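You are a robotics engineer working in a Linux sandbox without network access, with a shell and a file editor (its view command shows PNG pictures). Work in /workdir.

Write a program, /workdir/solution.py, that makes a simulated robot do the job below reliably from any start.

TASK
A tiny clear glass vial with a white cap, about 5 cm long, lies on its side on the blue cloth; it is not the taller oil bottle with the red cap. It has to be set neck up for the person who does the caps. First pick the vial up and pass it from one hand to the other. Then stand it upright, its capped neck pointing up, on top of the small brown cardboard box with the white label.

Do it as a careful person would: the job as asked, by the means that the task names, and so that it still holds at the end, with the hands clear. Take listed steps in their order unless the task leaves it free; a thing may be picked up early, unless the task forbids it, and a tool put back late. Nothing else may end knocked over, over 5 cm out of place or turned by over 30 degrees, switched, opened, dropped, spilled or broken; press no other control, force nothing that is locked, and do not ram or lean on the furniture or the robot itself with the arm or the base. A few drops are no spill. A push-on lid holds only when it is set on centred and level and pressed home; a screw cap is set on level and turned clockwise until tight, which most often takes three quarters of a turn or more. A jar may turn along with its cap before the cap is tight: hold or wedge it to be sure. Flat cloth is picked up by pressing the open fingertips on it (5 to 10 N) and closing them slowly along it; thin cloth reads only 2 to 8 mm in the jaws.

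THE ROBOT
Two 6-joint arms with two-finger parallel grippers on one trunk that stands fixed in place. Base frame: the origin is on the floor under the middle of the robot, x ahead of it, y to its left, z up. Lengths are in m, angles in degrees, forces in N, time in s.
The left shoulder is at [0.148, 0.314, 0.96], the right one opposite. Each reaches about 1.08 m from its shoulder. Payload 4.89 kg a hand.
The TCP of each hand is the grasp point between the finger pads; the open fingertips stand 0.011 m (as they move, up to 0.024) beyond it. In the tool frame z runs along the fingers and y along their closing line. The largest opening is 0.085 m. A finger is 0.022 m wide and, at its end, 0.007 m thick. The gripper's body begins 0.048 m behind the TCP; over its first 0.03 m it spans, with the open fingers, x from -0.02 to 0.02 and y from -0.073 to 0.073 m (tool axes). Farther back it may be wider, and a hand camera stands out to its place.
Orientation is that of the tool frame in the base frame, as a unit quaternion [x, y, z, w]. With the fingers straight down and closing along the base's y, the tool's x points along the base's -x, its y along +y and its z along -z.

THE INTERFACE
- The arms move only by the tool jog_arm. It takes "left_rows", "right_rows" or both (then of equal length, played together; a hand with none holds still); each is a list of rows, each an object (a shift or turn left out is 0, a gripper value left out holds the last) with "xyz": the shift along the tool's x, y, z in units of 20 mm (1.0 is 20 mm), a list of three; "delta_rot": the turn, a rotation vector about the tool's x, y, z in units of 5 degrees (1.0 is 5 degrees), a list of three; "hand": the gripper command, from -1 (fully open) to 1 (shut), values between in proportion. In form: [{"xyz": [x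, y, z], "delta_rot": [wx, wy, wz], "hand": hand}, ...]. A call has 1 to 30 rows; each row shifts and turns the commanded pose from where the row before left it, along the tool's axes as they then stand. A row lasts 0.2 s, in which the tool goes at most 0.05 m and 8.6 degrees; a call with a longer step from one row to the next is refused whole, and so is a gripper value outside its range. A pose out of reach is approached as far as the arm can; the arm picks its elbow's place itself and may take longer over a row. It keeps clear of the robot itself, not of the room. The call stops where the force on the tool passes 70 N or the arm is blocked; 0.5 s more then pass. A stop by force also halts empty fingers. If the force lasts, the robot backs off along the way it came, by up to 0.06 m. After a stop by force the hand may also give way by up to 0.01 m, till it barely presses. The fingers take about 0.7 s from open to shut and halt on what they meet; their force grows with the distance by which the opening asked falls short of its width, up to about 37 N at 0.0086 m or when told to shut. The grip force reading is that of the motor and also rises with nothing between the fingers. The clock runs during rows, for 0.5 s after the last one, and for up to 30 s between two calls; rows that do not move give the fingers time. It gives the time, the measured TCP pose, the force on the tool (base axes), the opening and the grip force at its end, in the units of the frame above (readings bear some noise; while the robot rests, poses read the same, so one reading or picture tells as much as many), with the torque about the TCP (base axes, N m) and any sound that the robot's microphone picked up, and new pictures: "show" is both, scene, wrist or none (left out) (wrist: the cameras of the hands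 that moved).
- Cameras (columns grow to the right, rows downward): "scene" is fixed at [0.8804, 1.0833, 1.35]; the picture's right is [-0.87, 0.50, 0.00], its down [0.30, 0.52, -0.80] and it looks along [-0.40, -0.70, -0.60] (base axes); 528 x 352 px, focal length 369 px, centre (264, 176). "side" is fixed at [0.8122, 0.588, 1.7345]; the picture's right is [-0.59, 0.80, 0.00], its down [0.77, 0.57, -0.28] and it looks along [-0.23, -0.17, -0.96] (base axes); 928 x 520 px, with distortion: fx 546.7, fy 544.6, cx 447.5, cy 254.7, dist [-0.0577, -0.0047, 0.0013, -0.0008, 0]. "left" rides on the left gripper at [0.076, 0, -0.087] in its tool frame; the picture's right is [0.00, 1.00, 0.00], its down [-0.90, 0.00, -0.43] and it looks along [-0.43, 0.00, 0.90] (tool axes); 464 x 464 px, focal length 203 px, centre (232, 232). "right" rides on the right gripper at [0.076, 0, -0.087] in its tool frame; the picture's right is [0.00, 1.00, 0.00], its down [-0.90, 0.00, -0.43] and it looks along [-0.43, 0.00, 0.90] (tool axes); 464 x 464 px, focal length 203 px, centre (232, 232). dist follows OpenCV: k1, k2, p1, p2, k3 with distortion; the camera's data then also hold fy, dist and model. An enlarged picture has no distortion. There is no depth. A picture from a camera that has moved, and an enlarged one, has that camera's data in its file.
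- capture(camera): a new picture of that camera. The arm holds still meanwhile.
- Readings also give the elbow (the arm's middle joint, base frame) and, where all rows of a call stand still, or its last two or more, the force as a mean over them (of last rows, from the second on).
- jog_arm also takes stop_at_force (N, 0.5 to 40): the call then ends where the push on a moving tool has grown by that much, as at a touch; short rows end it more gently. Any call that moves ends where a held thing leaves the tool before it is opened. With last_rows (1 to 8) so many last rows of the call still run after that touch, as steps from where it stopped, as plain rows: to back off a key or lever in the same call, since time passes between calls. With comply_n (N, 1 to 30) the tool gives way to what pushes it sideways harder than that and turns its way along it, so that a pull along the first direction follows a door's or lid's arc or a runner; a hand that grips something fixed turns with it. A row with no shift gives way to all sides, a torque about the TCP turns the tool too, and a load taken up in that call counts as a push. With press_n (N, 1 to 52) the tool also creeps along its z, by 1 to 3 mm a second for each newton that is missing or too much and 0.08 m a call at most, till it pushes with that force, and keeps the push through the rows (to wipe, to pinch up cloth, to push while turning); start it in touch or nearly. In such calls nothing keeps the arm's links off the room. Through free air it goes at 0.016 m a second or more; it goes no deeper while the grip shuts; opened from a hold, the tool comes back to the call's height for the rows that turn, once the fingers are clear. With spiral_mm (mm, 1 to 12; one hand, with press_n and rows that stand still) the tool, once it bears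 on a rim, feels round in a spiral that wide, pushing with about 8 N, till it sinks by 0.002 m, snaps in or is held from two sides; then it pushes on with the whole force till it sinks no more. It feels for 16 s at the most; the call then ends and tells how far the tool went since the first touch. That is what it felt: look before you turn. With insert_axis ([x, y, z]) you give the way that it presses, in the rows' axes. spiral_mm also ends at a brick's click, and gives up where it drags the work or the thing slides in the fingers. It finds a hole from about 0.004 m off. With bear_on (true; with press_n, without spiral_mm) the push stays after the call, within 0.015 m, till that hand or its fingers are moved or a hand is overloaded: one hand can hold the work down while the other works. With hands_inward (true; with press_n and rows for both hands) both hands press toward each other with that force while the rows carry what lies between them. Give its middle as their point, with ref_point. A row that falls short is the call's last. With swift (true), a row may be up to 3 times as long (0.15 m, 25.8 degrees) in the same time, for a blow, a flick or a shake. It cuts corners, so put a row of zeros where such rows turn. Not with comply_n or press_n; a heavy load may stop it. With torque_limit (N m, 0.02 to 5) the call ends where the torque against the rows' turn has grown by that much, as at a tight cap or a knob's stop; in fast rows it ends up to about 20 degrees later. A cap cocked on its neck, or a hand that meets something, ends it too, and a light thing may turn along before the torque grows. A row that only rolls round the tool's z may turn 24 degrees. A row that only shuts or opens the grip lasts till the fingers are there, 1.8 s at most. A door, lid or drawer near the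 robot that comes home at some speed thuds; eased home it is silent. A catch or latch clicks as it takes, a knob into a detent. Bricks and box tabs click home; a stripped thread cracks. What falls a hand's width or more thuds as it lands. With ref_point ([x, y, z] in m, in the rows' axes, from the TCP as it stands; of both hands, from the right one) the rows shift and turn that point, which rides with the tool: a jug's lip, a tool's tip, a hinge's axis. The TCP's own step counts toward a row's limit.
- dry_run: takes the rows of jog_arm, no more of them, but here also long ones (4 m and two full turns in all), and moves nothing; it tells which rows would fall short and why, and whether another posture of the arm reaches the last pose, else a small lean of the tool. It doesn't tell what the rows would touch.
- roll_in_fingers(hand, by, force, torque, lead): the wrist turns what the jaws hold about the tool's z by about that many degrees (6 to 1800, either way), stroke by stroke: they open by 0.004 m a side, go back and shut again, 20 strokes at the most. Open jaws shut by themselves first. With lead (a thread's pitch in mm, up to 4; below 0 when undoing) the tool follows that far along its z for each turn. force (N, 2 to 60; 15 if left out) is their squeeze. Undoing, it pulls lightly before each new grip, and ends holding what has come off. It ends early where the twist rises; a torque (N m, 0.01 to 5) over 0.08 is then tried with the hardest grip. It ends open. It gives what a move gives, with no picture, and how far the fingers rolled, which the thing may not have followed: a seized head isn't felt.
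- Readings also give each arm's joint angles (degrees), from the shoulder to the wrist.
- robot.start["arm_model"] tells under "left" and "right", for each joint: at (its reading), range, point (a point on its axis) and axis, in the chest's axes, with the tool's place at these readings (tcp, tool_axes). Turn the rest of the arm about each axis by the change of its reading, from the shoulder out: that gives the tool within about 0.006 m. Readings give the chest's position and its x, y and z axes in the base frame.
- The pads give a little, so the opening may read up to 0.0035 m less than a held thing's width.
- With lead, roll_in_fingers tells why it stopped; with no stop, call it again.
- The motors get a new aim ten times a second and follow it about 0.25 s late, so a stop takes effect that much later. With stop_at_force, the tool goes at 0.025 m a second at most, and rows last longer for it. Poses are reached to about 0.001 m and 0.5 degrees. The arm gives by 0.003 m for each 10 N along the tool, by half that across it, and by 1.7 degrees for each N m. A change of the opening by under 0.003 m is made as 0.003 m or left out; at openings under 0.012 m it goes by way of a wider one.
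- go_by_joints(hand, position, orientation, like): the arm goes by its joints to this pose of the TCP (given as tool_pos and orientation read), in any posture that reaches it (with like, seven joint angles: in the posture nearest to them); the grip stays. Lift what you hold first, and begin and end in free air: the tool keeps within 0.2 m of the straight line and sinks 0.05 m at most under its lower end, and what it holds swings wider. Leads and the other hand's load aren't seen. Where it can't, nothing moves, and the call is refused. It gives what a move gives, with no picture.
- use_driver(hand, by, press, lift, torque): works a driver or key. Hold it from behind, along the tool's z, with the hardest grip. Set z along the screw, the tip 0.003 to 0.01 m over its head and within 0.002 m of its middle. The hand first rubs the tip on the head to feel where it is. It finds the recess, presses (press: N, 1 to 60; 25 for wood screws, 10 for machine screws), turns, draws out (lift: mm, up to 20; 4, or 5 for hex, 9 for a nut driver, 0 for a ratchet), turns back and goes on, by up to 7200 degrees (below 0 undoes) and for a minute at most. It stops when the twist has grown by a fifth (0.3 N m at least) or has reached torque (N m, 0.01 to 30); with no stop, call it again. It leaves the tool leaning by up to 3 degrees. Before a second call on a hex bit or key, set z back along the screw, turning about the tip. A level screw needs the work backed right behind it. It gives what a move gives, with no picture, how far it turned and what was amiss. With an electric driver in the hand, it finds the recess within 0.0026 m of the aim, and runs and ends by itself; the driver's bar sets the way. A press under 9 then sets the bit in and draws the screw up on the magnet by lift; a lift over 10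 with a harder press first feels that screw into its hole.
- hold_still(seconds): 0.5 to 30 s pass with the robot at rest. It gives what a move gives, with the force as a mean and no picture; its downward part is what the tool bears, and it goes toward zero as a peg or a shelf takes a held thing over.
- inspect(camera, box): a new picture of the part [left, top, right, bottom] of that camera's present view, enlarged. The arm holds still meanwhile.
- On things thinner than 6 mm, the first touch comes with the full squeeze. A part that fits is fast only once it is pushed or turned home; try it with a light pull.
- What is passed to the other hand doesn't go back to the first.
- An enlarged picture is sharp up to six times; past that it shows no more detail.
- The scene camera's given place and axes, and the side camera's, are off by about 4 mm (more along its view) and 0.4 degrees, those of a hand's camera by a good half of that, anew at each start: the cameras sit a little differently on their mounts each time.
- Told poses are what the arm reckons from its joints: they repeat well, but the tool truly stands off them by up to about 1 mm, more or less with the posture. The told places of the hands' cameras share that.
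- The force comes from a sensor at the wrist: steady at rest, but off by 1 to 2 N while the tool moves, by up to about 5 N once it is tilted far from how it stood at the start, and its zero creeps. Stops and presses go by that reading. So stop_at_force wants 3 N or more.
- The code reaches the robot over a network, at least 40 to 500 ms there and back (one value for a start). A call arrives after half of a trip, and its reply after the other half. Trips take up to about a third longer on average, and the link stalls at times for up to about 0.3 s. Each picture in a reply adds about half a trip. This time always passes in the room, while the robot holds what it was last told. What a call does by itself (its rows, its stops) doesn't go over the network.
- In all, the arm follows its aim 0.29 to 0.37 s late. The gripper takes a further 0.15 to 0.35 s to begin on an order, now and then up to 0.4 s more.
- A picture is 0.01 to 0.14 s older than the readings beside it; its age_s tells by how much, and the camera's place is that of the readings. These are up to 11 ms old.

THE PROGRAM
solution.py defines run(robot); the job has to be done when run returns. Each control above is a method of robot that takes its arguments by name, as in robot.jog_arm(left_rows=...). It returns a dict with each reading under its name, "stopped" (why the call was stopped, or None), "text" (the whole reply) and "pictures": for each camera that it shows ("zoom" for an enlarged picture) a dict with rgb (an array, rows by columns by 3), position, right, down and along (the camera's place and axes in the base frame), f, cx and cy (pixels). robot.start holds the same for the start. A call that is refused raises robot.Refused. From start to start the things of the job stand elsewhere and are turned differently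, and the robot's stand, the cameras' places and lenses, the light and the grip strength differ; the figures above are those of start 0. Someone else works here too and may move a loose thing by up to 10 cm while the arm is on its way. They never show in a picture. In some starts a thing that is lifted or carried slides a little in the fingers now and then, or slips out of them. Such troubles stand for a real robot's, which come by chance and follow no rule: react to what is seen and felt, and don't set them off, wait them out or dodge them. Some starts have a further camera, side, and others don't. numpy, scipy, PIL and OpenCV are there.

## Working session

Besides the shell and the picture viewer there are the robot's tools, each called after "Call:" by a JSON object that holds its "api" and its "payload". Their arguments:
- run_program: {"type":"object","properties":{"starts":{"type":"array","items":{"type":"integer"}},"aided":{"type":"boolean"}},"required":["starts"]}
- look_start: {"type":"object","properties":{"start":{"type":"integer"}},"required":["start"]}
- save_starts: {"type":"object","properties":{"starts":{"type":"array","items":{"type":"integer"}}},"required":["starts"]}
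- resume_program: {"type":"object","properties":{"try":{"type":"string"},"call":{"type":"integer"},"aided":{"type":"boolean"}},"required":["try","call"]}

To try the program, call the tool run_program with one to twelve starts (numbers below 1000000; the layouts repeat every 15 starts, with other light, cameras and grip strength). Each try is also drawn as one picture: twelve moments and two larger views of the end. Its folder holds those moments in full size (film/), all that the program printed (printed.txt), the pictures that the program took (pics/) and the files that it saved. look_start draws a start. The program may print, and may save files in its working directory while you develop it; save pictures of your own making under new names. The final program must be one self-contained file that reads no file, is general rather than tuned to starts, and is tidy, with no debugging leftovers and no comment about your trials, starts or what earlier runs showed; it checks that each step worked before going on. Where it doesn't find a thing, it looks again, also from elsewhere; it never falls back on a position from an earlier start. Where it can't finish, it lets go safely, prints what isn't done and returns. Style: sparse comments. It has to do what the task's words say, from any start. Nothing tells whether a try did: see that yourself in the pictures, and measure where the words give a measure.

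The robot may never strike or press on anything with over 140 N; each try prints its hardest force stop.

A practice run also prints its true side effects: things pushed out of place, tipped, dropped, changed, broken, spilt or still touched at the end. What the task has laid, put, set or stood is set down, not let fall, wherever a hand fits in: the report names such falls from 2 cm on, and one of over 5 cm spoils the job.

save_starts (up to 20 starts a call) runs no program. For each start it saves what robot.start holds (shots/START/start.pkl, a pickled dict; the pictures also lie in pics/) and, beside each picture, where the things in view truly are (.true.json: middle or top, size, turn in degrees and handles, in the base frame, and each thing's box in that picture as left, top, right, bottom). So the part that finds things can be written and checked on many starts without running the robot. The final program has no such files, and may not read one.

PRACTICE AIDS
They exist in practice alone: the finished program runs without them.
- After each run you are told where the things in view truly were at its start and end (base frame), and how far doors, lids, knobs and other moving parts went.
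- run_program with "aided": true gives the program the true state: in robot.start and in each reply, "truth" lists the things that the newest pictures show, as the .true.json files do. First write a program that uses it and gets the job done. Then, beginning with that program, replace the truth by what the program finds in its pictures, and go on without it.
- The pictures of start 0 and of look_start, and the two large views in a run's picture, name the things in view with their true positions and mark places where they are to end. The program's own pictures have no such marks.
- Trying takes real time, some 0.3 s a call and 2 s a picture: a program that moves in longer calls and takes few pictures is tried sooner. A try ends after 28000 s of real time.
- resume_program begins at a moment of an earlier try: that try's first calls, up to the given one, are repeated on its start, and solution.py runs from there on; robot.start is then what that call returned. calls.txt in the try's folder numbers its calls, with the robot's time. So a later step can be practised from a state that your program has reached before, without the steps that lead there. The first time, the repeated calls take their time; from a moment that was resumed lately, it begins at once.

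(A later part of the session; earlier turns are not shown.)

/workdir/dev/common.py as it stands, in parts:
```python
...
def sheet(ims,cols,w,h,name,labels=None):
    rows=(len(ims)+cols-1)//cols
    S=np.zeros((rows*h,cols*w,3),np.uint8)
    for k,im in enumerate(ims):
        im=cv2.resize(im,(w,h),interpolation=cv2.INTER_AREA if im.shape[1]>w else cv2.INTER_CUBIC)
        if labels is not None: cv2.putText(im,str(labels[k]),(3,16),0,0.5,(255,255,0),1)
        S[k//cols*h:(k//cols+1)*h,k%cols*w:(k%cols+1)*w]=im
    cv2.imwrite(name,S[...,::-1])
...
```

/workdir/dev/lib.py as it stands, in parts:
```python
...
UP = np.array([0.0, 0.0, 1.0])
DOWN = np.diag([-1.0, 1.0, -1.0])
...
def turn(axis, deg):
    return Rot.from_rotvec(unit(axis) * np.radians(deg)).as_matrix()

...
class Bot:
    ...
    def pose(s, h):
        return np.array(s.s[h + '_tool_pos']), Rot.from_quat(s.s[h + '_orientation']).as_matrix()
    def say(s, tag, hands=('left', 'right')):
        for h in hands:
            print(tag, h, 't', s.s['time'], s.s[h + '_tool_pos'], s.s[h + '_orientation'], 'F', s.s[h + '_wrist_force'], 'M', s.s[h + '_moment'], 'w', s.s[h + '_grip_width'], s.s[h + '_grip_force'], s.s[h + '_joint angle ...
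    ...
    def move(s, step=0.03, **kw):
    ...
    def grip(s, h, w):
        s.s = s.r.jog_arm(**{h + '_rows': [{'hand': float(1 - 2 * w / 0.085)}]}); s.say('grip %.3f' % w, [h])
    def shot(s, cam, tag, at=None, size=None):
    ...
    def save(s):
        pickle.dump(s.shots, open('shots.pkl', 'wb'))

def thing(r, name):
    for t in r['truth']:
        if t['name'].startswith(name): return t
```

```bash
cd /workdir; ls -R runs/002_start3 | head -60; cut -c1-260 runs/002_start3/printed.txt | grep -v "^left_\|^right_"; cat runs/002_start3/calls.txt | cut -c1-200 | head; cat > dev/show.py <<'E'
import sys,pickle
from common import *
S=pickle.load(open(sys.argv[1]+'/shots.pkl','rb'))
if len(sys.argv)>2: S=[s for s in S if any(t in s['tag']+' '+s['cam'] for t in sys.argv[2:])]
def sq(im):
    h,w=im.shape[:2]; n=max(h,w); o=np.zeros((n,n,3),np.uint8); o[:h,:w]=im; return o
sheet([sq(s['pic']['rgb']) for s in S],4,464,464,'/workdir/dev/a.png',[s['tag']+' '+s['cam'] for s in S])
E
python3 dev/show.py runs/002_start3
```

```text
runs/002_start3:
calls.txt
film
film.png
pics
printed.txt
shots.pkl
solution.py

runs/002_start3/film:
00_0s.png
01_0s.png
02_6s.png
03_6s.png
04_7s.png
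05_7s.png
06_13s.png
07_13s.png
08_18s.png
09_18s.png
10_18s.png
11_18s.png

runs/002_start3/pics:
000_left.json
000_left.png
000_right.json
000_right.png
000_scene.json
000_scene.png
000_side.json
000_side.png
003_left.json
003_left.png
004_zoom.json
004_zoom.png
007_left.json
007_left.png
008_zoom.json
008_zoom.png
009_scene.json
009_scene.png
010_zoom.json
010_zoom.png
011_side.json
011_side.png
012_zoom.json
012_zoom.png
015_left.json
015_left.png
016_zoom.json
016_zoom.png
021_left.json
021_left.png
022_zoom.json
022_zoom.png
024_left.json
024_left.png
025_zoom.json
025_zoom.png
{'name': 'small glass vial', 'centre': [0.721, 0.726, 0.768], 'size': [0.017, 0.017, 0.052], 'yaw': 95.0, 'tilt': 90, 'foot_top_z': [0.757, 0.78]}
[-0.9961947  -0.08715574  0.        ]
move left t 1.9 [0.5498, 0.42, 1.0302] [0.0, 1.0, 0.0, -0.001] F [-0.6, 0.4, -0.2] M [-0.09, -0.05, 0.0] w 0.0853 0.0 [-15.9, -0.6, 0.0, 107.3, 106.7, 90.1, -15.9] None
move left t 4.4 [0.7204, 0.6268, 1.0304] [0.001, 1.0, -0.001, -0.001] F [-0.5, 0.2, 0.2] M [-0.05, -0.06, 0.01] w 0.0853 0.0 [-28.6, 27.0, 0.0, 72.7, 99.6, 89.9, -28.7] None
zoom high [231, 126, 348, 242] (464, 464, 3) {'position': array([0.6447, 0.627 , 1.117 ]), 'right': array([ 5.0e-04,  1.0e+00, -1.4e-03]), 'down': array([9.027e-01, 2.000e-04, 4.303e-01]), 'along': array([ 0.4303, -0.0014, -0.9027]), 'f': 804.8, 'cx': 4.0, 'cy
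taken
['stopped', 'text', 'taken', 'truth', 'pictures']
move left t 6.5 [0.7351, 0.7276, 0.8878] [-0.045, 0.999, -0.002, 0.001] F [-0.7, 0.3, 0.3] M [-0.06, -0.12, 0.01] w 0.0853 0.0 [-35.0, 39.6, 0.0, 74.1, 113.7, 89.8, -29.8] None
zoom over [184, 152, 279, 247] (464, 464, 3) {'position': array([0.659 , 0.721 , 0.9746]), 'right': array([-0.0906,  0.9959, -0.0029]), 'down': array([0.8978, 0.083 , 0.4327]), 'along': array([ 0.4311,  0.0367, -0.9015]), 'f': 991.2, 'cx': 234.4, 'cy': 390.7, 
zoom over [394, 208, 444, 258] (352, 528, 3) {'position': array([1.1328, 0.2798, 1.6266]), 'right': array([0.1599, 0.9871, 0.    ]), 'down': array([ 0.786 , -0.1273, -0.6049]), 'along': array([-0.5971,  0.0967, -0.7963]), 'f': 2847.6, 'cx': -827.2, 'cy': -225.
zoom over [156, 258, 231, 333] (518, 928, 3) {'position': array([0.4612, 0.3942, 1.8098]), 'right': array([-0.4103, -0.912 ,  0.    ]), 'down': array([-0.9003,  0.405 , -0.1597]), 'along': array([ 0.1456, -0.0655, -0.9872]), 'f': 4435.1, 'cx': 2208.8, 'cy': -2
grip 0.040 left t 8.8 [0.7351, 0.7274, 0.8879] [-0.045, 0.999, -0.001, 0.001] F [-0.4, 0.4, 0.1] M [-0.08, -0.08, -0.01] w 0.04 0.1 [-35.0, 39.5, 0.0, 74.2, 113.8, 89.8, -29.8] None
move left t 10.1 [0.735, 0.7276, 0.808] [-0.045, 0.999, 0.003, 0.001] F [-0.2, 0.4, 0.5] M [-0.07, -0.02, 0.01] w 0.04 0.0 [-34.8, 44.7, 0.0, 78.1, 123.1, 90.2, -29.7] None
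zoom low [166, 168, 296, 298] (464, 464, 3) {'position': array([0.6591, 0.7201, 0.8948]), 'right': array([-0.0901,  0.9959,  0.0054]), 'down': array([0.8978, 0.079 , 0.4333]), 'along': array([ 0.4311,  0.0438, -0.9012]), 'f': 724.3, 'cx': 235.6, 'cy': 228.4, '
time: 13.1
left joints allow a turn about the tool's z of: [140.0, -200.0]
chest position: [0.0001, -0.0001, 0.96]
chest axes: [[1.0, 0.0, 0.0], [0.0, 1.0, 0.0], [0.0, 0.0, 1.0]]
stopped in row 11 (left hand): the force on the tool changed by as much as was asked; the commanded pose now lies on the row's line, as far along as the tool got
move left t 13.1 [0.7349, 0.7274, 0.7826] [-0.045, 0.999, -0.002, 0.0] F [-0.4, 0.2, 0.9] M [-0.06, -0.02, 0.01] w 0.04 0.1 [-34.9, 46.8, 0.0, 78.5, 125.2, 89.9, -29.8] stopped in row 11 (left hand): the force on the tool changed by as much as was asked; the c
move left t 14.0 [0.7351, 0.7274, 0.7866] [-0.041, 0.999, -0.002, 0.0] F [-0.2, 0.1, -0.6] M [-0.03, -0.02, -0.02] w 0.04 0.1 [-35.0, 46.4, 0.0, 78.4, 124.8, 89.8, -30.3] None
grip 0.012 left t 15.5 [0.735, 0.7273, 0.7867] [-0.041, 0.999, 0.003, 0.002] F [-0.7, 0.6, -0.5] M [-0.08, -0.09, -0.02] w 0.0168 16.2 [-34.8, 46.3, 0.0, 78.7, 125.4, 90.2, -30.2] None
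zoom held [156, 174, 306, 323] (464, 464, 3) {'position': array([0.6591, 0.7206, 0.8737]), 'right': array([-0.0818,  0.9967,  0.0056]), 'down': array([0.8983, 0.0712, 0.4336]), 'along': array([ 0.4318,  0.0404, -0.9011]), 'f': 627.8, 'cx': 235.1, 'cy': 181.0, 
[{'name': 'small glass vial', 'centre': [0.721, 0.726, 0.768], 'size': [0.017, 0.017, 0.052], 'yaw': 97.0, 'tilt': 90, 'foot_top_z': [0.757, 0.78]}, {'name': 'sealed box of earth screws', 'centre': [0.627, 0.057, 0.785], 'size': [0.11, 0.07, 0.05], 'yaw': 0.0,
move left t 17.6 [0.7352, 0.728, 0.8425] [-0.045, 0.999, 0.0, -0.003] F [-0.5, 0.2, -1.0] M [-0.04, -0.07, -0.02] w 0.0168 15.7 [-34.9, 42.5, 0.0, 76.1, 118.4, 90.2, -29.7] None
zoom lifted [156, 173, 306, 323] (464, 464, 3) {'position': array([0.6602, 0.721 , 0.9298]), 'right': array([-8.99e-02,  9.96e-01,  1.00e-04]), 'down': array([0.9012, 0.0812, 0.4256]), 'along': array([ 0.4239,  0.0383, -0.9049]), 'f': 627.8, 'cx': 235.1, 'cy':
[{'name': 'small glass vial', 'centre': [0.721, 0.726, 0.824], 'size': [0.017, 0.017, 0.052], 'yaw': 97.0, 'tilt': 89, 'foot_top_z': [0.813, 0.836]}, {'name': 'sealed box of earth screws', 'centre': [0.627, 0.057, 0.785], 'size': [0.11, 0.07, 0.05], 'yaw': 0.0
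zoom lifted [401, 195, 453, 247] (352, 528, 3) {'position': array([1.1328, 0.2798, 1.6266]), 'right': array([0.1599, 0.9871, 0.    ]), 'down': array([ 0.786 , -0.1273, -0.6049]), 'along': array([-0.5971,  0.0967, -0.7963]), 'f': 2738.1, 'cx': -839.4, 'cy': -12
1 1.9 s jog_arm
2 4.4 s jog_arm
3 4.5 s capture
4 4.6 s inspect
5 6.5 s jog_arm
6 6.6 s capture
7 6.7 s inspect
8 6.8 s capture
9 6.9 s inspect
10 7.0 s capture
```

View /workdir/dev/a.png

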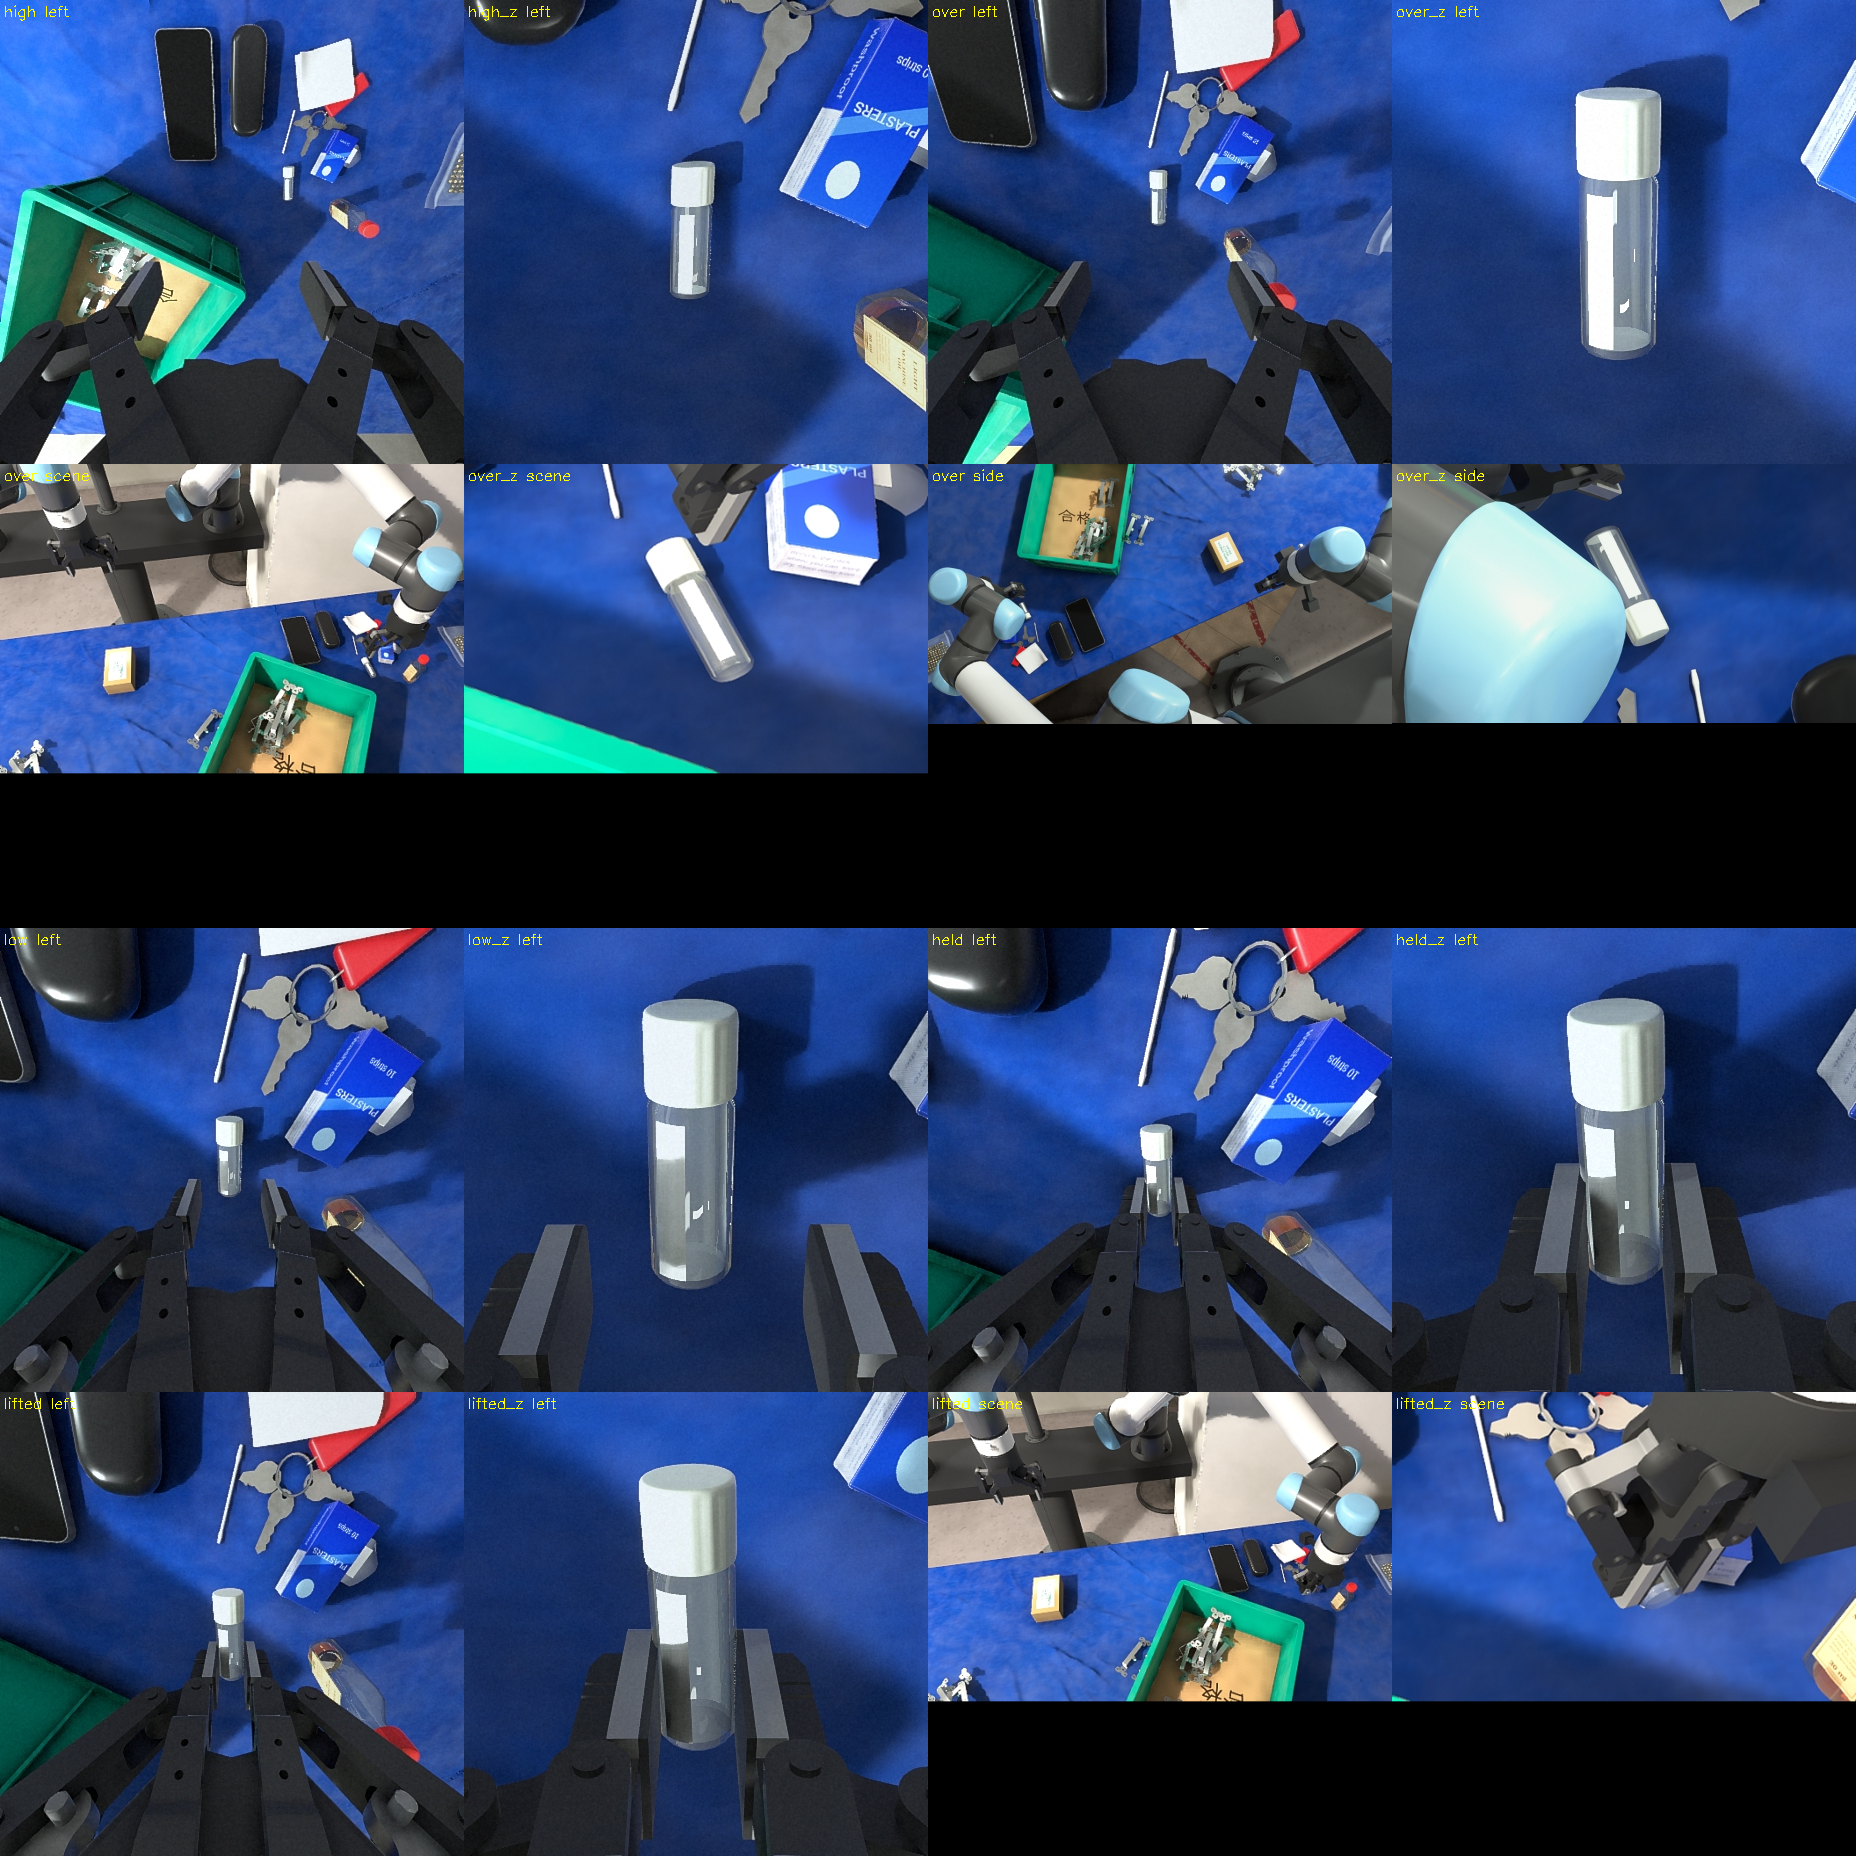

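```bash
cd /workdir; cat dev/lib.py > solution.py; cat >> solution.py <<'E'

def vial(b, r, tag):
    v = thing(r, 'small glass')
    c = np.array(v['centre']); t = np.radians(v['tilt'])
    cap = thing(r, 'white vial')
    out = []
    for h in ('left', 'right'):
        p, R = b.pose(h); out.append(np.round(R.T @ (c - p) * 1000, 1))
        if cap: out.append(np.round(R.T @ (np.array(cap['centre']) - p) * 1000, 1))
    print('VIAL', tag, v['centre'], v['yaw'], v['tilt'], cap and cap['centre'], *out, 'box', thing(r, 'sealed')['centre'])
    return c, v

def run(robot):
    b = Bot(robot)
    try:
        c, v = vial(b, robot.start, 'start')
        b.move(left=([0.58, 0.42, 1.03], DOWN))
        b.shot('left', 'mid')
        b.move(left=([c[0], c[1] - 0.1, 1.03], DOWN))
        c, v = vial(b, b.shot('left', 'high', c, 0.3), 'high')
        a = turn(UP, v['yaw']) @ np.array([0, 1.0, 0])
        R = np.column_stack([a, np.cross(-UP, a), -UP])
        b.grip('left', 0.04)
        b.move(left=(c - a * 0.014 + [0, 0, 0.12], R))
        c, v = vial(b, b.shot('left', 'over', c, 0.1), 'over')
        a = turn(UP, v['yaw']) @ np.array([0, 1.0, 0])
        R = np.column_stack([a, np.cross(-UP, a), -UP])
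        g = c - a * 0.014
        b.move(left=(g + [0, 0, 0.045], R))
        c, v = vial(b, b.shot('left', 'low', c, 0.1), 'low')
        b.move(left=(g + [0, 0, 0.0175], R), step=0.005, stop_at_force=4)
        p, _ = b.pose('left')
        b.grip('left', 0.0)
        b.move(left=(p + [0, 0, 0.06], R), step=0.01)
        c, v = vial(b, b.shot('left', 'lifted', c + [0, 0, 0.06], 0.1), 'lifted')
        b.move(left=(p + [-0.17, -0.06, 0.06], R))
        c, v = vial(b, b.s, 'back')
        box = np.array(thing(b.s, 'sealed')['centre'])
        b.move(left=(p + [-0.19, -0.33, 0.08], R))
        c, v = vial(b, b.s, 'across')
        H = np.array([p[0] - 0.17, 0.2, 0.89])
        d = np.array([0, -1.0, 0]); th = np.radians(45)
        a = d * np.cos(th) + UP * np.sin(th); zl = d * np.sin(th) - UP * np.cos(th)
        RL = np.column_stack([a, np.cross(zl, a), zl])
        xr = np.array([-1.0, 0, 0]); RR = np.column_stack([xr, np.cross(-a, xr), -a])
        b.move(right=(H + a * 0.18, RR))
        b.grip('right', 0.04)
        b.move(left=(H - zl * 0.0175 - a * 0.014, RL))
        c, v = vial(b, b.shot('right', 'far', H, 0.1), 'far')
        b.move(right=(c + a * 0.075, RR))
        b.shot('right', 'near', c, 0.1)
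        c, v = vial(b, b.shot('left', 'near', c, 0.1), 'near')
        b.move(right=(c + a * 0.026, RR), step=0.005, stop_at_force=5)
        print(b.s['text'][-300:])
        b.grip('right', 0.0); b.say('both')
        c, v = vial(b, b.shot('scene', 'both', c, 0.3), 'both')
        b.grip('left', 0.04); b.say('released')
        b.shot('right', 'passed', c, 0.1)
        c, v = vial(b, b.shot('left', 'passed', c, 0.1), 'passed')
        p, _ = b.pose('left')
        b.move(left=(p - zl * 0.05, RL), step=0.01)
        b.move(left=(p + [0, 0.2, 0.1], RL))
        box = np.array(thing(b.s, 'sealed')['centre'])
        b.move(right=(box + [0, 0, 0.025 + 0.052 + 0.03], DOWN), step=0.02)
        c, v = vial(b, b.shot('right', 'above', box + [0, 0, 0.08], 0.1), 'above')
        b.shot('left', 'above', c, 0.12)
        b.move(right=(box + [0, 0, 0.025 + 0.052 - 0.01], DOWN), step=0.002, stop_at_force=3)
        c, v = vial(b, b.s, 'down')
        b.grip('right', 0.04)
        b.move(right=(box + [0, 0, 0.16], DOWN), step=0.01)
        c, v = vial(b, b.shot('right', 'stood', c, 0.1), 'stood')
        b.shot('left', 'stood', c, 0.12)
    finally:
        b.save()
E
```

```text
(no output)
```

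Call:
{"api": "run_program", "payload": {"starts": [0], "aided": true}}

```text
start 0: the program ran to its end; ended at 58 s after 52 calls; force stops 0; side effects: none; picture: runs/003_start0/film.png
truly, at the start (base frame, m): small glass vial middle [0.771, 0.726, 0.768], turned 95.0 degrees; sealed box of earth screws middle [0.542, 0.191, 0.785], turned 6.0 degrees; phone middle [0.649, 0.564, 0.764], turned -90.0 degrees; glasses case lid middle [0.632, 0.65, 0.783], turned to -0.0 degrees (shut 0.0, open 115.0); glasses case middle [0.632, 0.65, 0.767], turned -91.0 degrees
truly, at the end (base frame, m): small glass vial middle [0.542, 0.191, 0.836], turned 153.0 degrees; sealed box of earth screws middle [0.542, 0.191, 0.785], turned 6.0 degrees; white vial cap middle [0.542, 0.191, 0.858], turned 153.0 degrees; phone middle [0.649, 0.564, 0.764], turned -90.0 degrees; steel bracket middle [0.845, 0.446, 0.816], turned -44.0 degrees; glasses case lid middle [0.632, 0.65, 0.783], turned to -0.0 degrees (shut 0.0, open 115.0); steel bracket middle [0.863, 0.473, 0.813], turned -31.0 degrees; steel bracket middle [0.875, 0.409, 0.808], turned -74.0 degrees; glasses case middle [0.632, 0.65, 0.767], turned -91.0 degrees; steel bracket middle [0.889, 0.436, 0.819], turned -34.0 degrees; steel bracket middle [0.877, 0.447, 0.787], turned -41.0 degrees; steel bracket middle [0.892, 0.423, 0.794], turned -36.0 degrees; steel bracket middle [0.9, 0.391, 0.795], turned -28.0 degrees; steel bracket middle [0.916, 0.432, 0.806], turned -25.0 degrees; steel bracket middle [0.903, 0.466, 0.788], turned -50.0 degrees; steel bracket middle [0.862, 0.264, 0.77], turned -45.0 degrees
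truly, parts that move: glasses case lid turns from 0 (shut) to 115 (open) degrees: -0 at the start, -0 to -0 on the way, -0 at the end; door key turns from -35 (shut) to 35 (open) degrees: -0 at the start, -0 to -0 on the way, -0 at the end; padlock key turns from -35 (shut) to 35 (open) degrees: 0 at the start, 0 to 0 on the way, 0 at the end; locker key turns from -35 (shut) to 35 (open) degrees: -0 at the start, -0 to -0 on the way, -0 at the end; red key fob turns from -35 (shut) to 35 (open) degrees: 0 at the start, 0 to 0 on the way, 0 at the end; phone volume key slides from 0 (shut) to 1 (open) mm: -0 at the start, -0 to -0 on the way, -0 at the end
46, 0.4228, 0.9957]
left_orientation: [0.655, -0.653, 0.268, 0.269]
left_wrist_force: [2.7, 0.9, 0.8]
left_moment: [-0.02, 0.27, -0.3]
left_grip_width: 0.0399
left_grip_force: 0.1
left_joint angles: [-30.7, 15.8, 0.0, 97.7, 86.8, 52.8, 50.4]
left_elbow: [0.1631, 0.4728, 1.369]
right_tool_pos: [0.5421, 0.1908, 0.8618]
right_orientation: [0.002, 1.0, 0.0, 0.0]
right_wrist_force: [0.0, 0.0, 0.8]
right_moment: [-0.03, -0.02, 0.02]
right_grip_width: 0.0164
right_grip_force: 36.8
right_joint angles: [41.8, 45.9, 0.0, 66.9, 112.8, 90.0, 42.0]
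right_elbow: [0.2832, -0.211, 1.2559]
right joints allow a turn about the tool's z of: [130.0, -210.0]
chest position: [-0.0, 0.0001, 0.96]
chest axes: [[1.0, 0.0, 0.0], [0.0, 1.0, 0.0], [0.0, 0.0, 1.0]]
stops so far: 2
stopped in row 19 (right hand): the force on the tool changed by as much as was asked; the commanded pose now lies on the row's line, as far along as the tool got
move right t 52.1 [0.5421, 0.1908, 0.8618] [0.002, 1.0, 0.0, 0.0] F [0.0, 0.0, 0.8] M [-0.03, -0.02, 0.02] w 0.0164 36.8 [41.8, 45.9, 0.0, 66.9, 112.8, 90.0, 42.0] stopped in row 19 (right hand): the force on the tool changed by as much as was asked; the commanded pose now lies on the row's line, as far along as the tool got
VIAL down [0.542, 0.191, 0.836] 153.0 1 [0.543, 0.191, 0.858] [ 52.5  72.7 276.5] [ 67.9  71.8 260.9] [ 0.1  0.2 25.8] [-0.9  0.2  3.8] box [0.542, 0.191, 0.785]
grip 0.040 right t 53.5 [0.5421, 0.1908, 0.8618] [-0.003, 1.0, 0.0, 0.0] F [-0.1, -0.2, 0.3] M [0.02, -0.01, 0.01] w 0.0403 0.0 [41.8, 45.9, 0.0, 66.9, 112.8, 90.0, 41.5] None
move right t 56.4 [0.5415, 0.1906, 0.944] [0.002, 1.0, 0.001, 0.0] F [-0.1, 0.0, -0.6] M [-0.01, -0.02, 0.03] w 0.0403 0.0 [41.8, 42.0, 0.0, 61.3, 103.3, 90.0, 42.0] None
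zoom stood [183, 168, 281, 266] (464, 464, 3) {'position': array([0.4659, 0.1905, 1.0296]), 'right': array([0.002, 1.   , 0.001]), 'down': array([ 0.9028, -0.0022,  0.43  ]), 'along': array([ 4.300e-01,  1.000e-04, -9.028e-01]), 'f': 960.9, 'cx': 232.0, 'cy': 303.0, 'age_s': 0.046}
VIAL stood [0.542, 0.191, 0.836] 153.0 0 [0.542, 0.191, 0.858] [ 52.5  72.7 276.5] [ 67.9  72.8 260.9] [ -0.5   0.2 108. ] [-0.5  0.2 86. ] box [0.542, 0.191, 0.785]
zoom stood [239, 114, 311, 186] (464, 464, 3) {'position': array([0.6143, 0.4301, 1.1108]), 'right': array([-1.    , -0.0043,  0.0016]), 'down': array([-0.0046,  0.9448, -0.3277]), 'along': array([-1.000e-04, -3.277e-01, -9.448e-01]), 'f': 1307.8, 'cx': -45.1, 'cy': 760.4, 'age_s': 0.042}
```

```bash
cd /workdir; cut -c1-230 runs/003_start0/printed.txt | grep  "^move\|^grip\|^VIAL\|^both\|^rel\|^stop"; python3 dev/show.py runs/003_start0 far near both passed above stood
```

```text
VIAL start [0.771, 0.726, 0.768] 95.0 90 None [-453.1  264.7  201. ] [-305.1  637.3  205.2] box [0.542, 0.191, 0.785]
move left t 2.8 [0.5805, 0.4202, 1.0296] [0.0, 1.0, 0.0, -0.003] F [0.3, -0.2, 0.1] M [0.02, 0.03, 0.0] w 0.0851 0.0 [-14.9, 3.8, 0.0, 102.8, 106.3, 90.1, -14.9] None
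move left t 5.9 [0.7699, 0.6269, 1.0319] [0.0, 1.0, 0.0, 0.003] F [0.3, -0.6, 0.1] M [0.08, 0.04, 0.0] w 0.0851 0.2 [-26.7, 33.7, 0.0, 62.1, 96.1, 89.8, -26.7] None
VIAL high [0.771, 0.726, 0.768] 95.0 90 [0.749, 0.724, 0.768] [  0.5  99.1 263.9] [ 22.5  97.1 263.8] [-304.7  637.3  205.9] [-282.7  635.3  205.9] box [0.542, 0.191, 0.785]
grip 0.040 left t 8.2 [0.7697, 0.6268, 1.0318] [0.0, 1.0, 0.0, 0.003] F [0.4, -0.1, 0.2] M [0.01, 0.06, 0.0] w 0.0399 0.1 [-26.7, 33.6, 0.0, 62.3, 96.3, 89.9, -26.7] None
move left t 10.3 [0.7852, 0.7269, 0.8881] [-0.044, 0.999, 0.0, 0.002] F [0.2, -0.1, 0.4] M [0.01, 0.04, 0.01] w 0.0399 0.0 [-32.7, 45.7, 0.0, 63.1, 109.1, 89.9, -27.8] None
VIAL over [0.771, 0.726, 0.768] 95.0 90 [0.749, 0.724, 0.768] [ 14.7   0.4 120. ] [ 36.8   0.3 120. ] [-305.2  637.3  205.2] [-283.2  635.3  205.2] box [0.542, 0.191, 0.785]
move left t 12.2 [0.7851, 0.7276, 0.8129] [-0.044, 0.999, -0.004, -0.002] F [0.1, -0.3, 0.6] M [0.05, 0.01, 0.01] w 0.0399 0.1 [-32.9, 50.3, 0.0, 66.4, 116.3, 89.8, -27.9] None
VIAL low [0.771, 0.726, 0.768] 95.0 90 [0.749, 0.724, 0.768] [14. -0. 45.] [36.1 -0.1 45.1] [-305.1  637.3  205.2] [-283.1  635.3  205.2] box [0.542, 0.191, 0.785]
move left t 14.8 [0.7849, 0.7273, 0.7844] [-0.044, 0.999, 0.003, -0.003] F [0.0, -0.1, 0.3] M [0.02, 0.0, 0.02] w 0.0399 0.1 [-32.6, 52.2, 0.0, 67.4, 119.5, 90.4, -27.7] None
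grip 0.000 left t 16.4 [0.785, 0.7274, 0.7847] [-0.044, 0.999, 0.003, -0.003] F [0.3, 0.2, 0.6] M [0.0, 0.05, 0.01] w 0.0168 36.5 [-32.6, 52.2, 0.0, 67.4, 119.5, 90.4, -27.7] None
move left t 18.4 [0.7842, 0.7268, 0.8444] [-0.044, 0.999, 0.0, 0.001] F [0.1, 0.0, -0.6] M [0.01, 0.0, 0.01] w 0.0168 36.6 [-32.8, 48.0, 0.0, 65.7, 113.9, 90.0, -27.8] None
VIAL lifted [0.771, 0.725, 0.828] 96.0 90 [0.748, 0.722, 0.828] [13.3 -0.6 16.4] [36.5 -1.6 16.3] [-305.1  636.3  145.1] [-282.1  633.3  145.1] box [0.542, 0.191, 0.785]
stops so far: 1
stopped in row 4 (left hand): the arm was blocked; the commanded pose is now the measured one
move left t 20.4 [0.7223, 0.7036, 0.8423] [-0.042, 0.999, 0.001, 0.002] F [0.8, -0.2, 0.2] M [0.02, 0.13, 0.01] w 0.0168 36.7 [-33.9, 39.7, 0.0, 81.4, 121.3, 90.0, -29.1] stopped in row 4 (left hand): the arm was blocked; the comm
VIAL back [0.709, 0.702, 0.826] 96.0 90 [0.686, 0.7, 0.826] [13.5 -0.5 16.2] [36.5 -0.6 16.1] [-243.   613.2  147. ] [-220.   611.2  147. ] box [0.542, 0.191, 0.785]
stops so far: 2
stopped in row 3 (left hand): the arm was blocked; the commanded pose is now the measured one
move left t 21.6 [0.7184, 0.6939, 0.843] [-0.042, 0.999, 0.001, 0.002] F [-0.1, -0.2, -0.2] M [0.02, -0.02, 0.02] w 0.0168 37.2 [-33.5, 38.8, 0.0, 83.1, 122.1, 90.0, -28.6] stopped in row 3 (left hand): the arm was blocked; the co
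VIAL across [0.705, 0.692, 0.827] 96.0 90 [0.682, 0.69, 0.826] [13.6 -0.8 15.9] [36.7 -0.9 16.8] [-239.   603.8  146.1] [-216.   601.8  147.1] box [0.542, 0.191, 0.785]
move right t 23.8 [0.6155, 0.0726, 1.0172] [-0.001, 0.924, 0.383, -0.001] F [1.8, -0.8, 1.3] M [-0.05, 0.14, 0.23] w 0.0851 0.0 [18.0, 25.9, 0.0, 91.9, 134.8, 47.7, 24.5] None
grip 0.040 right t 25.4 [0.6152, 0.0724, 1.0167] [0.0, 0.924, 0.384, -0.001] F [1.6, -0.6, 1.2] M [-0.08, 0.12, 0.22] w 0.0395 0.0 [18.0, 25.9, 0.0, 92.0, 135.0, 47.6, 24.6] None
move left t 29.6 [0.6142, 0.2229, 0.8942] [-0.652, 0.653, -0.271, -0.273] F [2.7, 1.1, 0.9] M [-0.01, 0.29, -0.3] w 0.0168 36.3 [-11.3, 21.7, 0.0, 111.9, 122.2, 45.9, 74.0] None
VIAL far [0.615, 0.201, 0.893] 160.0 45 [0.615, 0.185, 0.909] [14.6 -0.9 16.4] [37.2 -0.9 16.5] [ -0.4   2.8 178.3] [ -0.4   2.8 155.6] box [0.542, 0.191, 0.785]
move right t 31.8 [0.6156, 0.1483, 0.9464] [-0.001, 0.924, 0.383, -0.001] F [2.1, -1.7, 1.5] M [0.04, 0.15, 0.26] w 0.0395 0.2 [24.2, 36.7, 0.0, 87.6, 146.5, 49.7, 32.4] None
VIAL near [0.615, 0.201, 0.893] 160.0 45 [0.615, 0.185, 0.909] [14.6 -0.7 17.1] [37.2 -0.7 17.2] [ 0.4 -0.5 75. ] [ 0.5 -0.5 52.4] box [0.542, 0.191, 0.785]
move right t 35.7 [0.6149, 0.1826, 0.9111] [0.001, 0.925, 0.381, 0.001] F [2.2, -1.3, 1.5] M [-0.02, 0.14, 0.28] w 0.0395 0.1 [27.0, 42.0, 0.0, 84.7, 151.2, 51.2, 35.9] None
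stops so far: 2
grip 0.000 right t 37.3 [0.6149, 0.1825, 0.9111] [0.001, 0.925, 0.381, 0.001] F [1.7, -1.3, 1.6] M [0.01, 0.13, 0.27] w 0.0164 36.6 [26.9, 42.0, 0.0, 84.8, 151.3, 51.2, 35.9] None
both left t 37.3 [0.6144, 0.2233, 0.8946] [0.653, -0.653, 0.272, 0.272] F [2.9, 1.0, 1.0] M [0.02, 0.29, -0.31] w 0.0168 36.5 [-11.4, 21.7, 0.0, 111.9, 122.3, 45.9, 74.0] None
both right t 37.3 [0.6149, 0.1825, 0.9111] [0.001, 0.925, 0.381, 0.001] F [1.7, -1.3, 1.6] M [0.01, 0.13, 0.27] w 0.0164 36.6 [26.9, 42.0, 0.0, 84.8, 151.3, 51.2, 35.9] None
VIAL both [0.615, 0.201, 0.893] 161.0 45 [0.615, 0.185, 0.909] [14.6 -0.6 17. ] [37.2 -0.6 17. ] [-0.   0.4 25.9] [-0.1  0.3  3.3] box [0.542, 0.191, 0.785]
grip 0.040 left t 39.2 [0.6144, 0.2233, 0.8946] [0.653, -0.653, 0.272, 0.272] F [2.5, 0.1, 1.2] M [0.09, 0.27, -0.29] w 0.0399 0.1 [-11.4, 21.7, 0.0, 111.9, 122.3, 45.9, 74.0] None
released left t 39.2 [0.6144, 0.2233, 0.8946] [0.653, -0.653, 0.272, 0.272] F [2.5, 0.1, 1.2] M [0.09, 0.27, -0.29] w 0.0399 0.1 [-11.4, 21.7, 0.0, 111.9, 122.3, 45.9, 74.0] None
released right t 39.2 [0.6149, 0.1825, 0.911] [0.001, 0.925, 0.381, 0.001] F [2.4, -1.3, 1.0] M [0.03, 0.18, 0.32] w 0.0164 36.6 [27.0, 42.0, 0.0, 84.8, 151.3, 51.2, 35.9] None
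VIAL passed [0.615, 0.201, 0.893] 161.0 45 [0.615, 0.185, 0.909] [14.6 -0.6 17. ] [37.2 -0.6 17. ] [-0.   0.5 25.8] [-0.1  0.4  3.2] box [0.542, 0.191, 0.785]
move left t 42.4 [0.6146, 0.258, 0.9291] [0.653, -0.653, 0.272, 0.272] F [2.3, 0.6, 1.1] M [0.06, 0.23, -0.26] w 0.0399 0.1 [-15.0, 18.0, 0.0, 109.7, 113.0, 46.7, 69.2] None
move left t 44.4 [0.6142, 0.4232, 0.996] [0.655, -0.653, 0.269, 0.269] F [2.4, 0.4, 1.2] M [0.08, 0.26, -0.27] w 0.0399 0.2 [-30.7, 15.7, 0.0, 97.7, 86.8, 52.7, 50.3] None
move right t 46.6 [0.5414, 0.191, 0.8925] [0.002, 1.0, 0.0, 0.0] F [0.4, 0.0, 0.4] M [0.06, 0.03, 0.02] w 0.0164 36.7 [41.8, 44.2, 0.0, 65.1, 109.4, 90.1, 42.0] None
VIAL above [0.542, 0.191, 0.867] 153.0 1 [0.542, 0.191, 0.889] [ 74.8  72.9 255.1] [ 90.2  72.9 239.4] [-0.6  0.  25.5] [-0.6  0.   3.5] box [0.542, 0.191, 0.785]
stops so far: 2
stopped in row 19 (right hand): the force on the tool changed by as much as was asked; the commanded pose now lies on the row's line, as far along as the tool got
move right t 52.1 [0.5421, 0.1908, 0.8618] [0.002, 1.0, 0.0, 0.0] F [0.0, 0.0, 0.8] M [-0.03, -0.02, 0.02] w 0.0164 36.8 [41.8, 45.9, 0.0, 66.9, 112.8, 90.0, 42.0] stopped in row 19 (right hand): the force on the tool changed by a
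VIAL down [0.542, 0.191, 0.836] 153.0 1 [0.543, 0.191, 0.858] [ 52.5  72.7 276.5] [ 67.9  71.8 260.9] [ 0.1  0.2 25.8] [-0.9  0.2  3.8] box [0.542, 0.191, 0.785]
grip 0.040 right t 53.5 [0.5421, 0.1908, 0.8618] [-0.003, 1.0, 0.0, 0.0] F [-0.1, -0.2, 0.3] M [0.02, -0.01, 0.01] w 0.0403 0.0 [41.8, 45.9, 0.0, 66.9, 112.8, 90.0, 41.5] None
move right t 56.4 [0.5415, 0.1906, 0.944] [0.002, 1.0, 0.001, 0.0] F [-0.1, 0.0, -0.6] M [-0.01, -0.02, 0.03] w 0.0403 0.0 [41.8, 42.0, 0.0, 61.3, 103.3, 90.0, 42.0] None
VIAL stood [0.542, 0.191, 0.836] 153.0 0 [0.542, 0.191, 0.858] [ 52.5  72.7 276.5] [ 67.9  72.8 260.9] [ -0.5   0.2 108. ] [-0.5  0.2 86. ] box [0.542, 0.191, 0.785]
```

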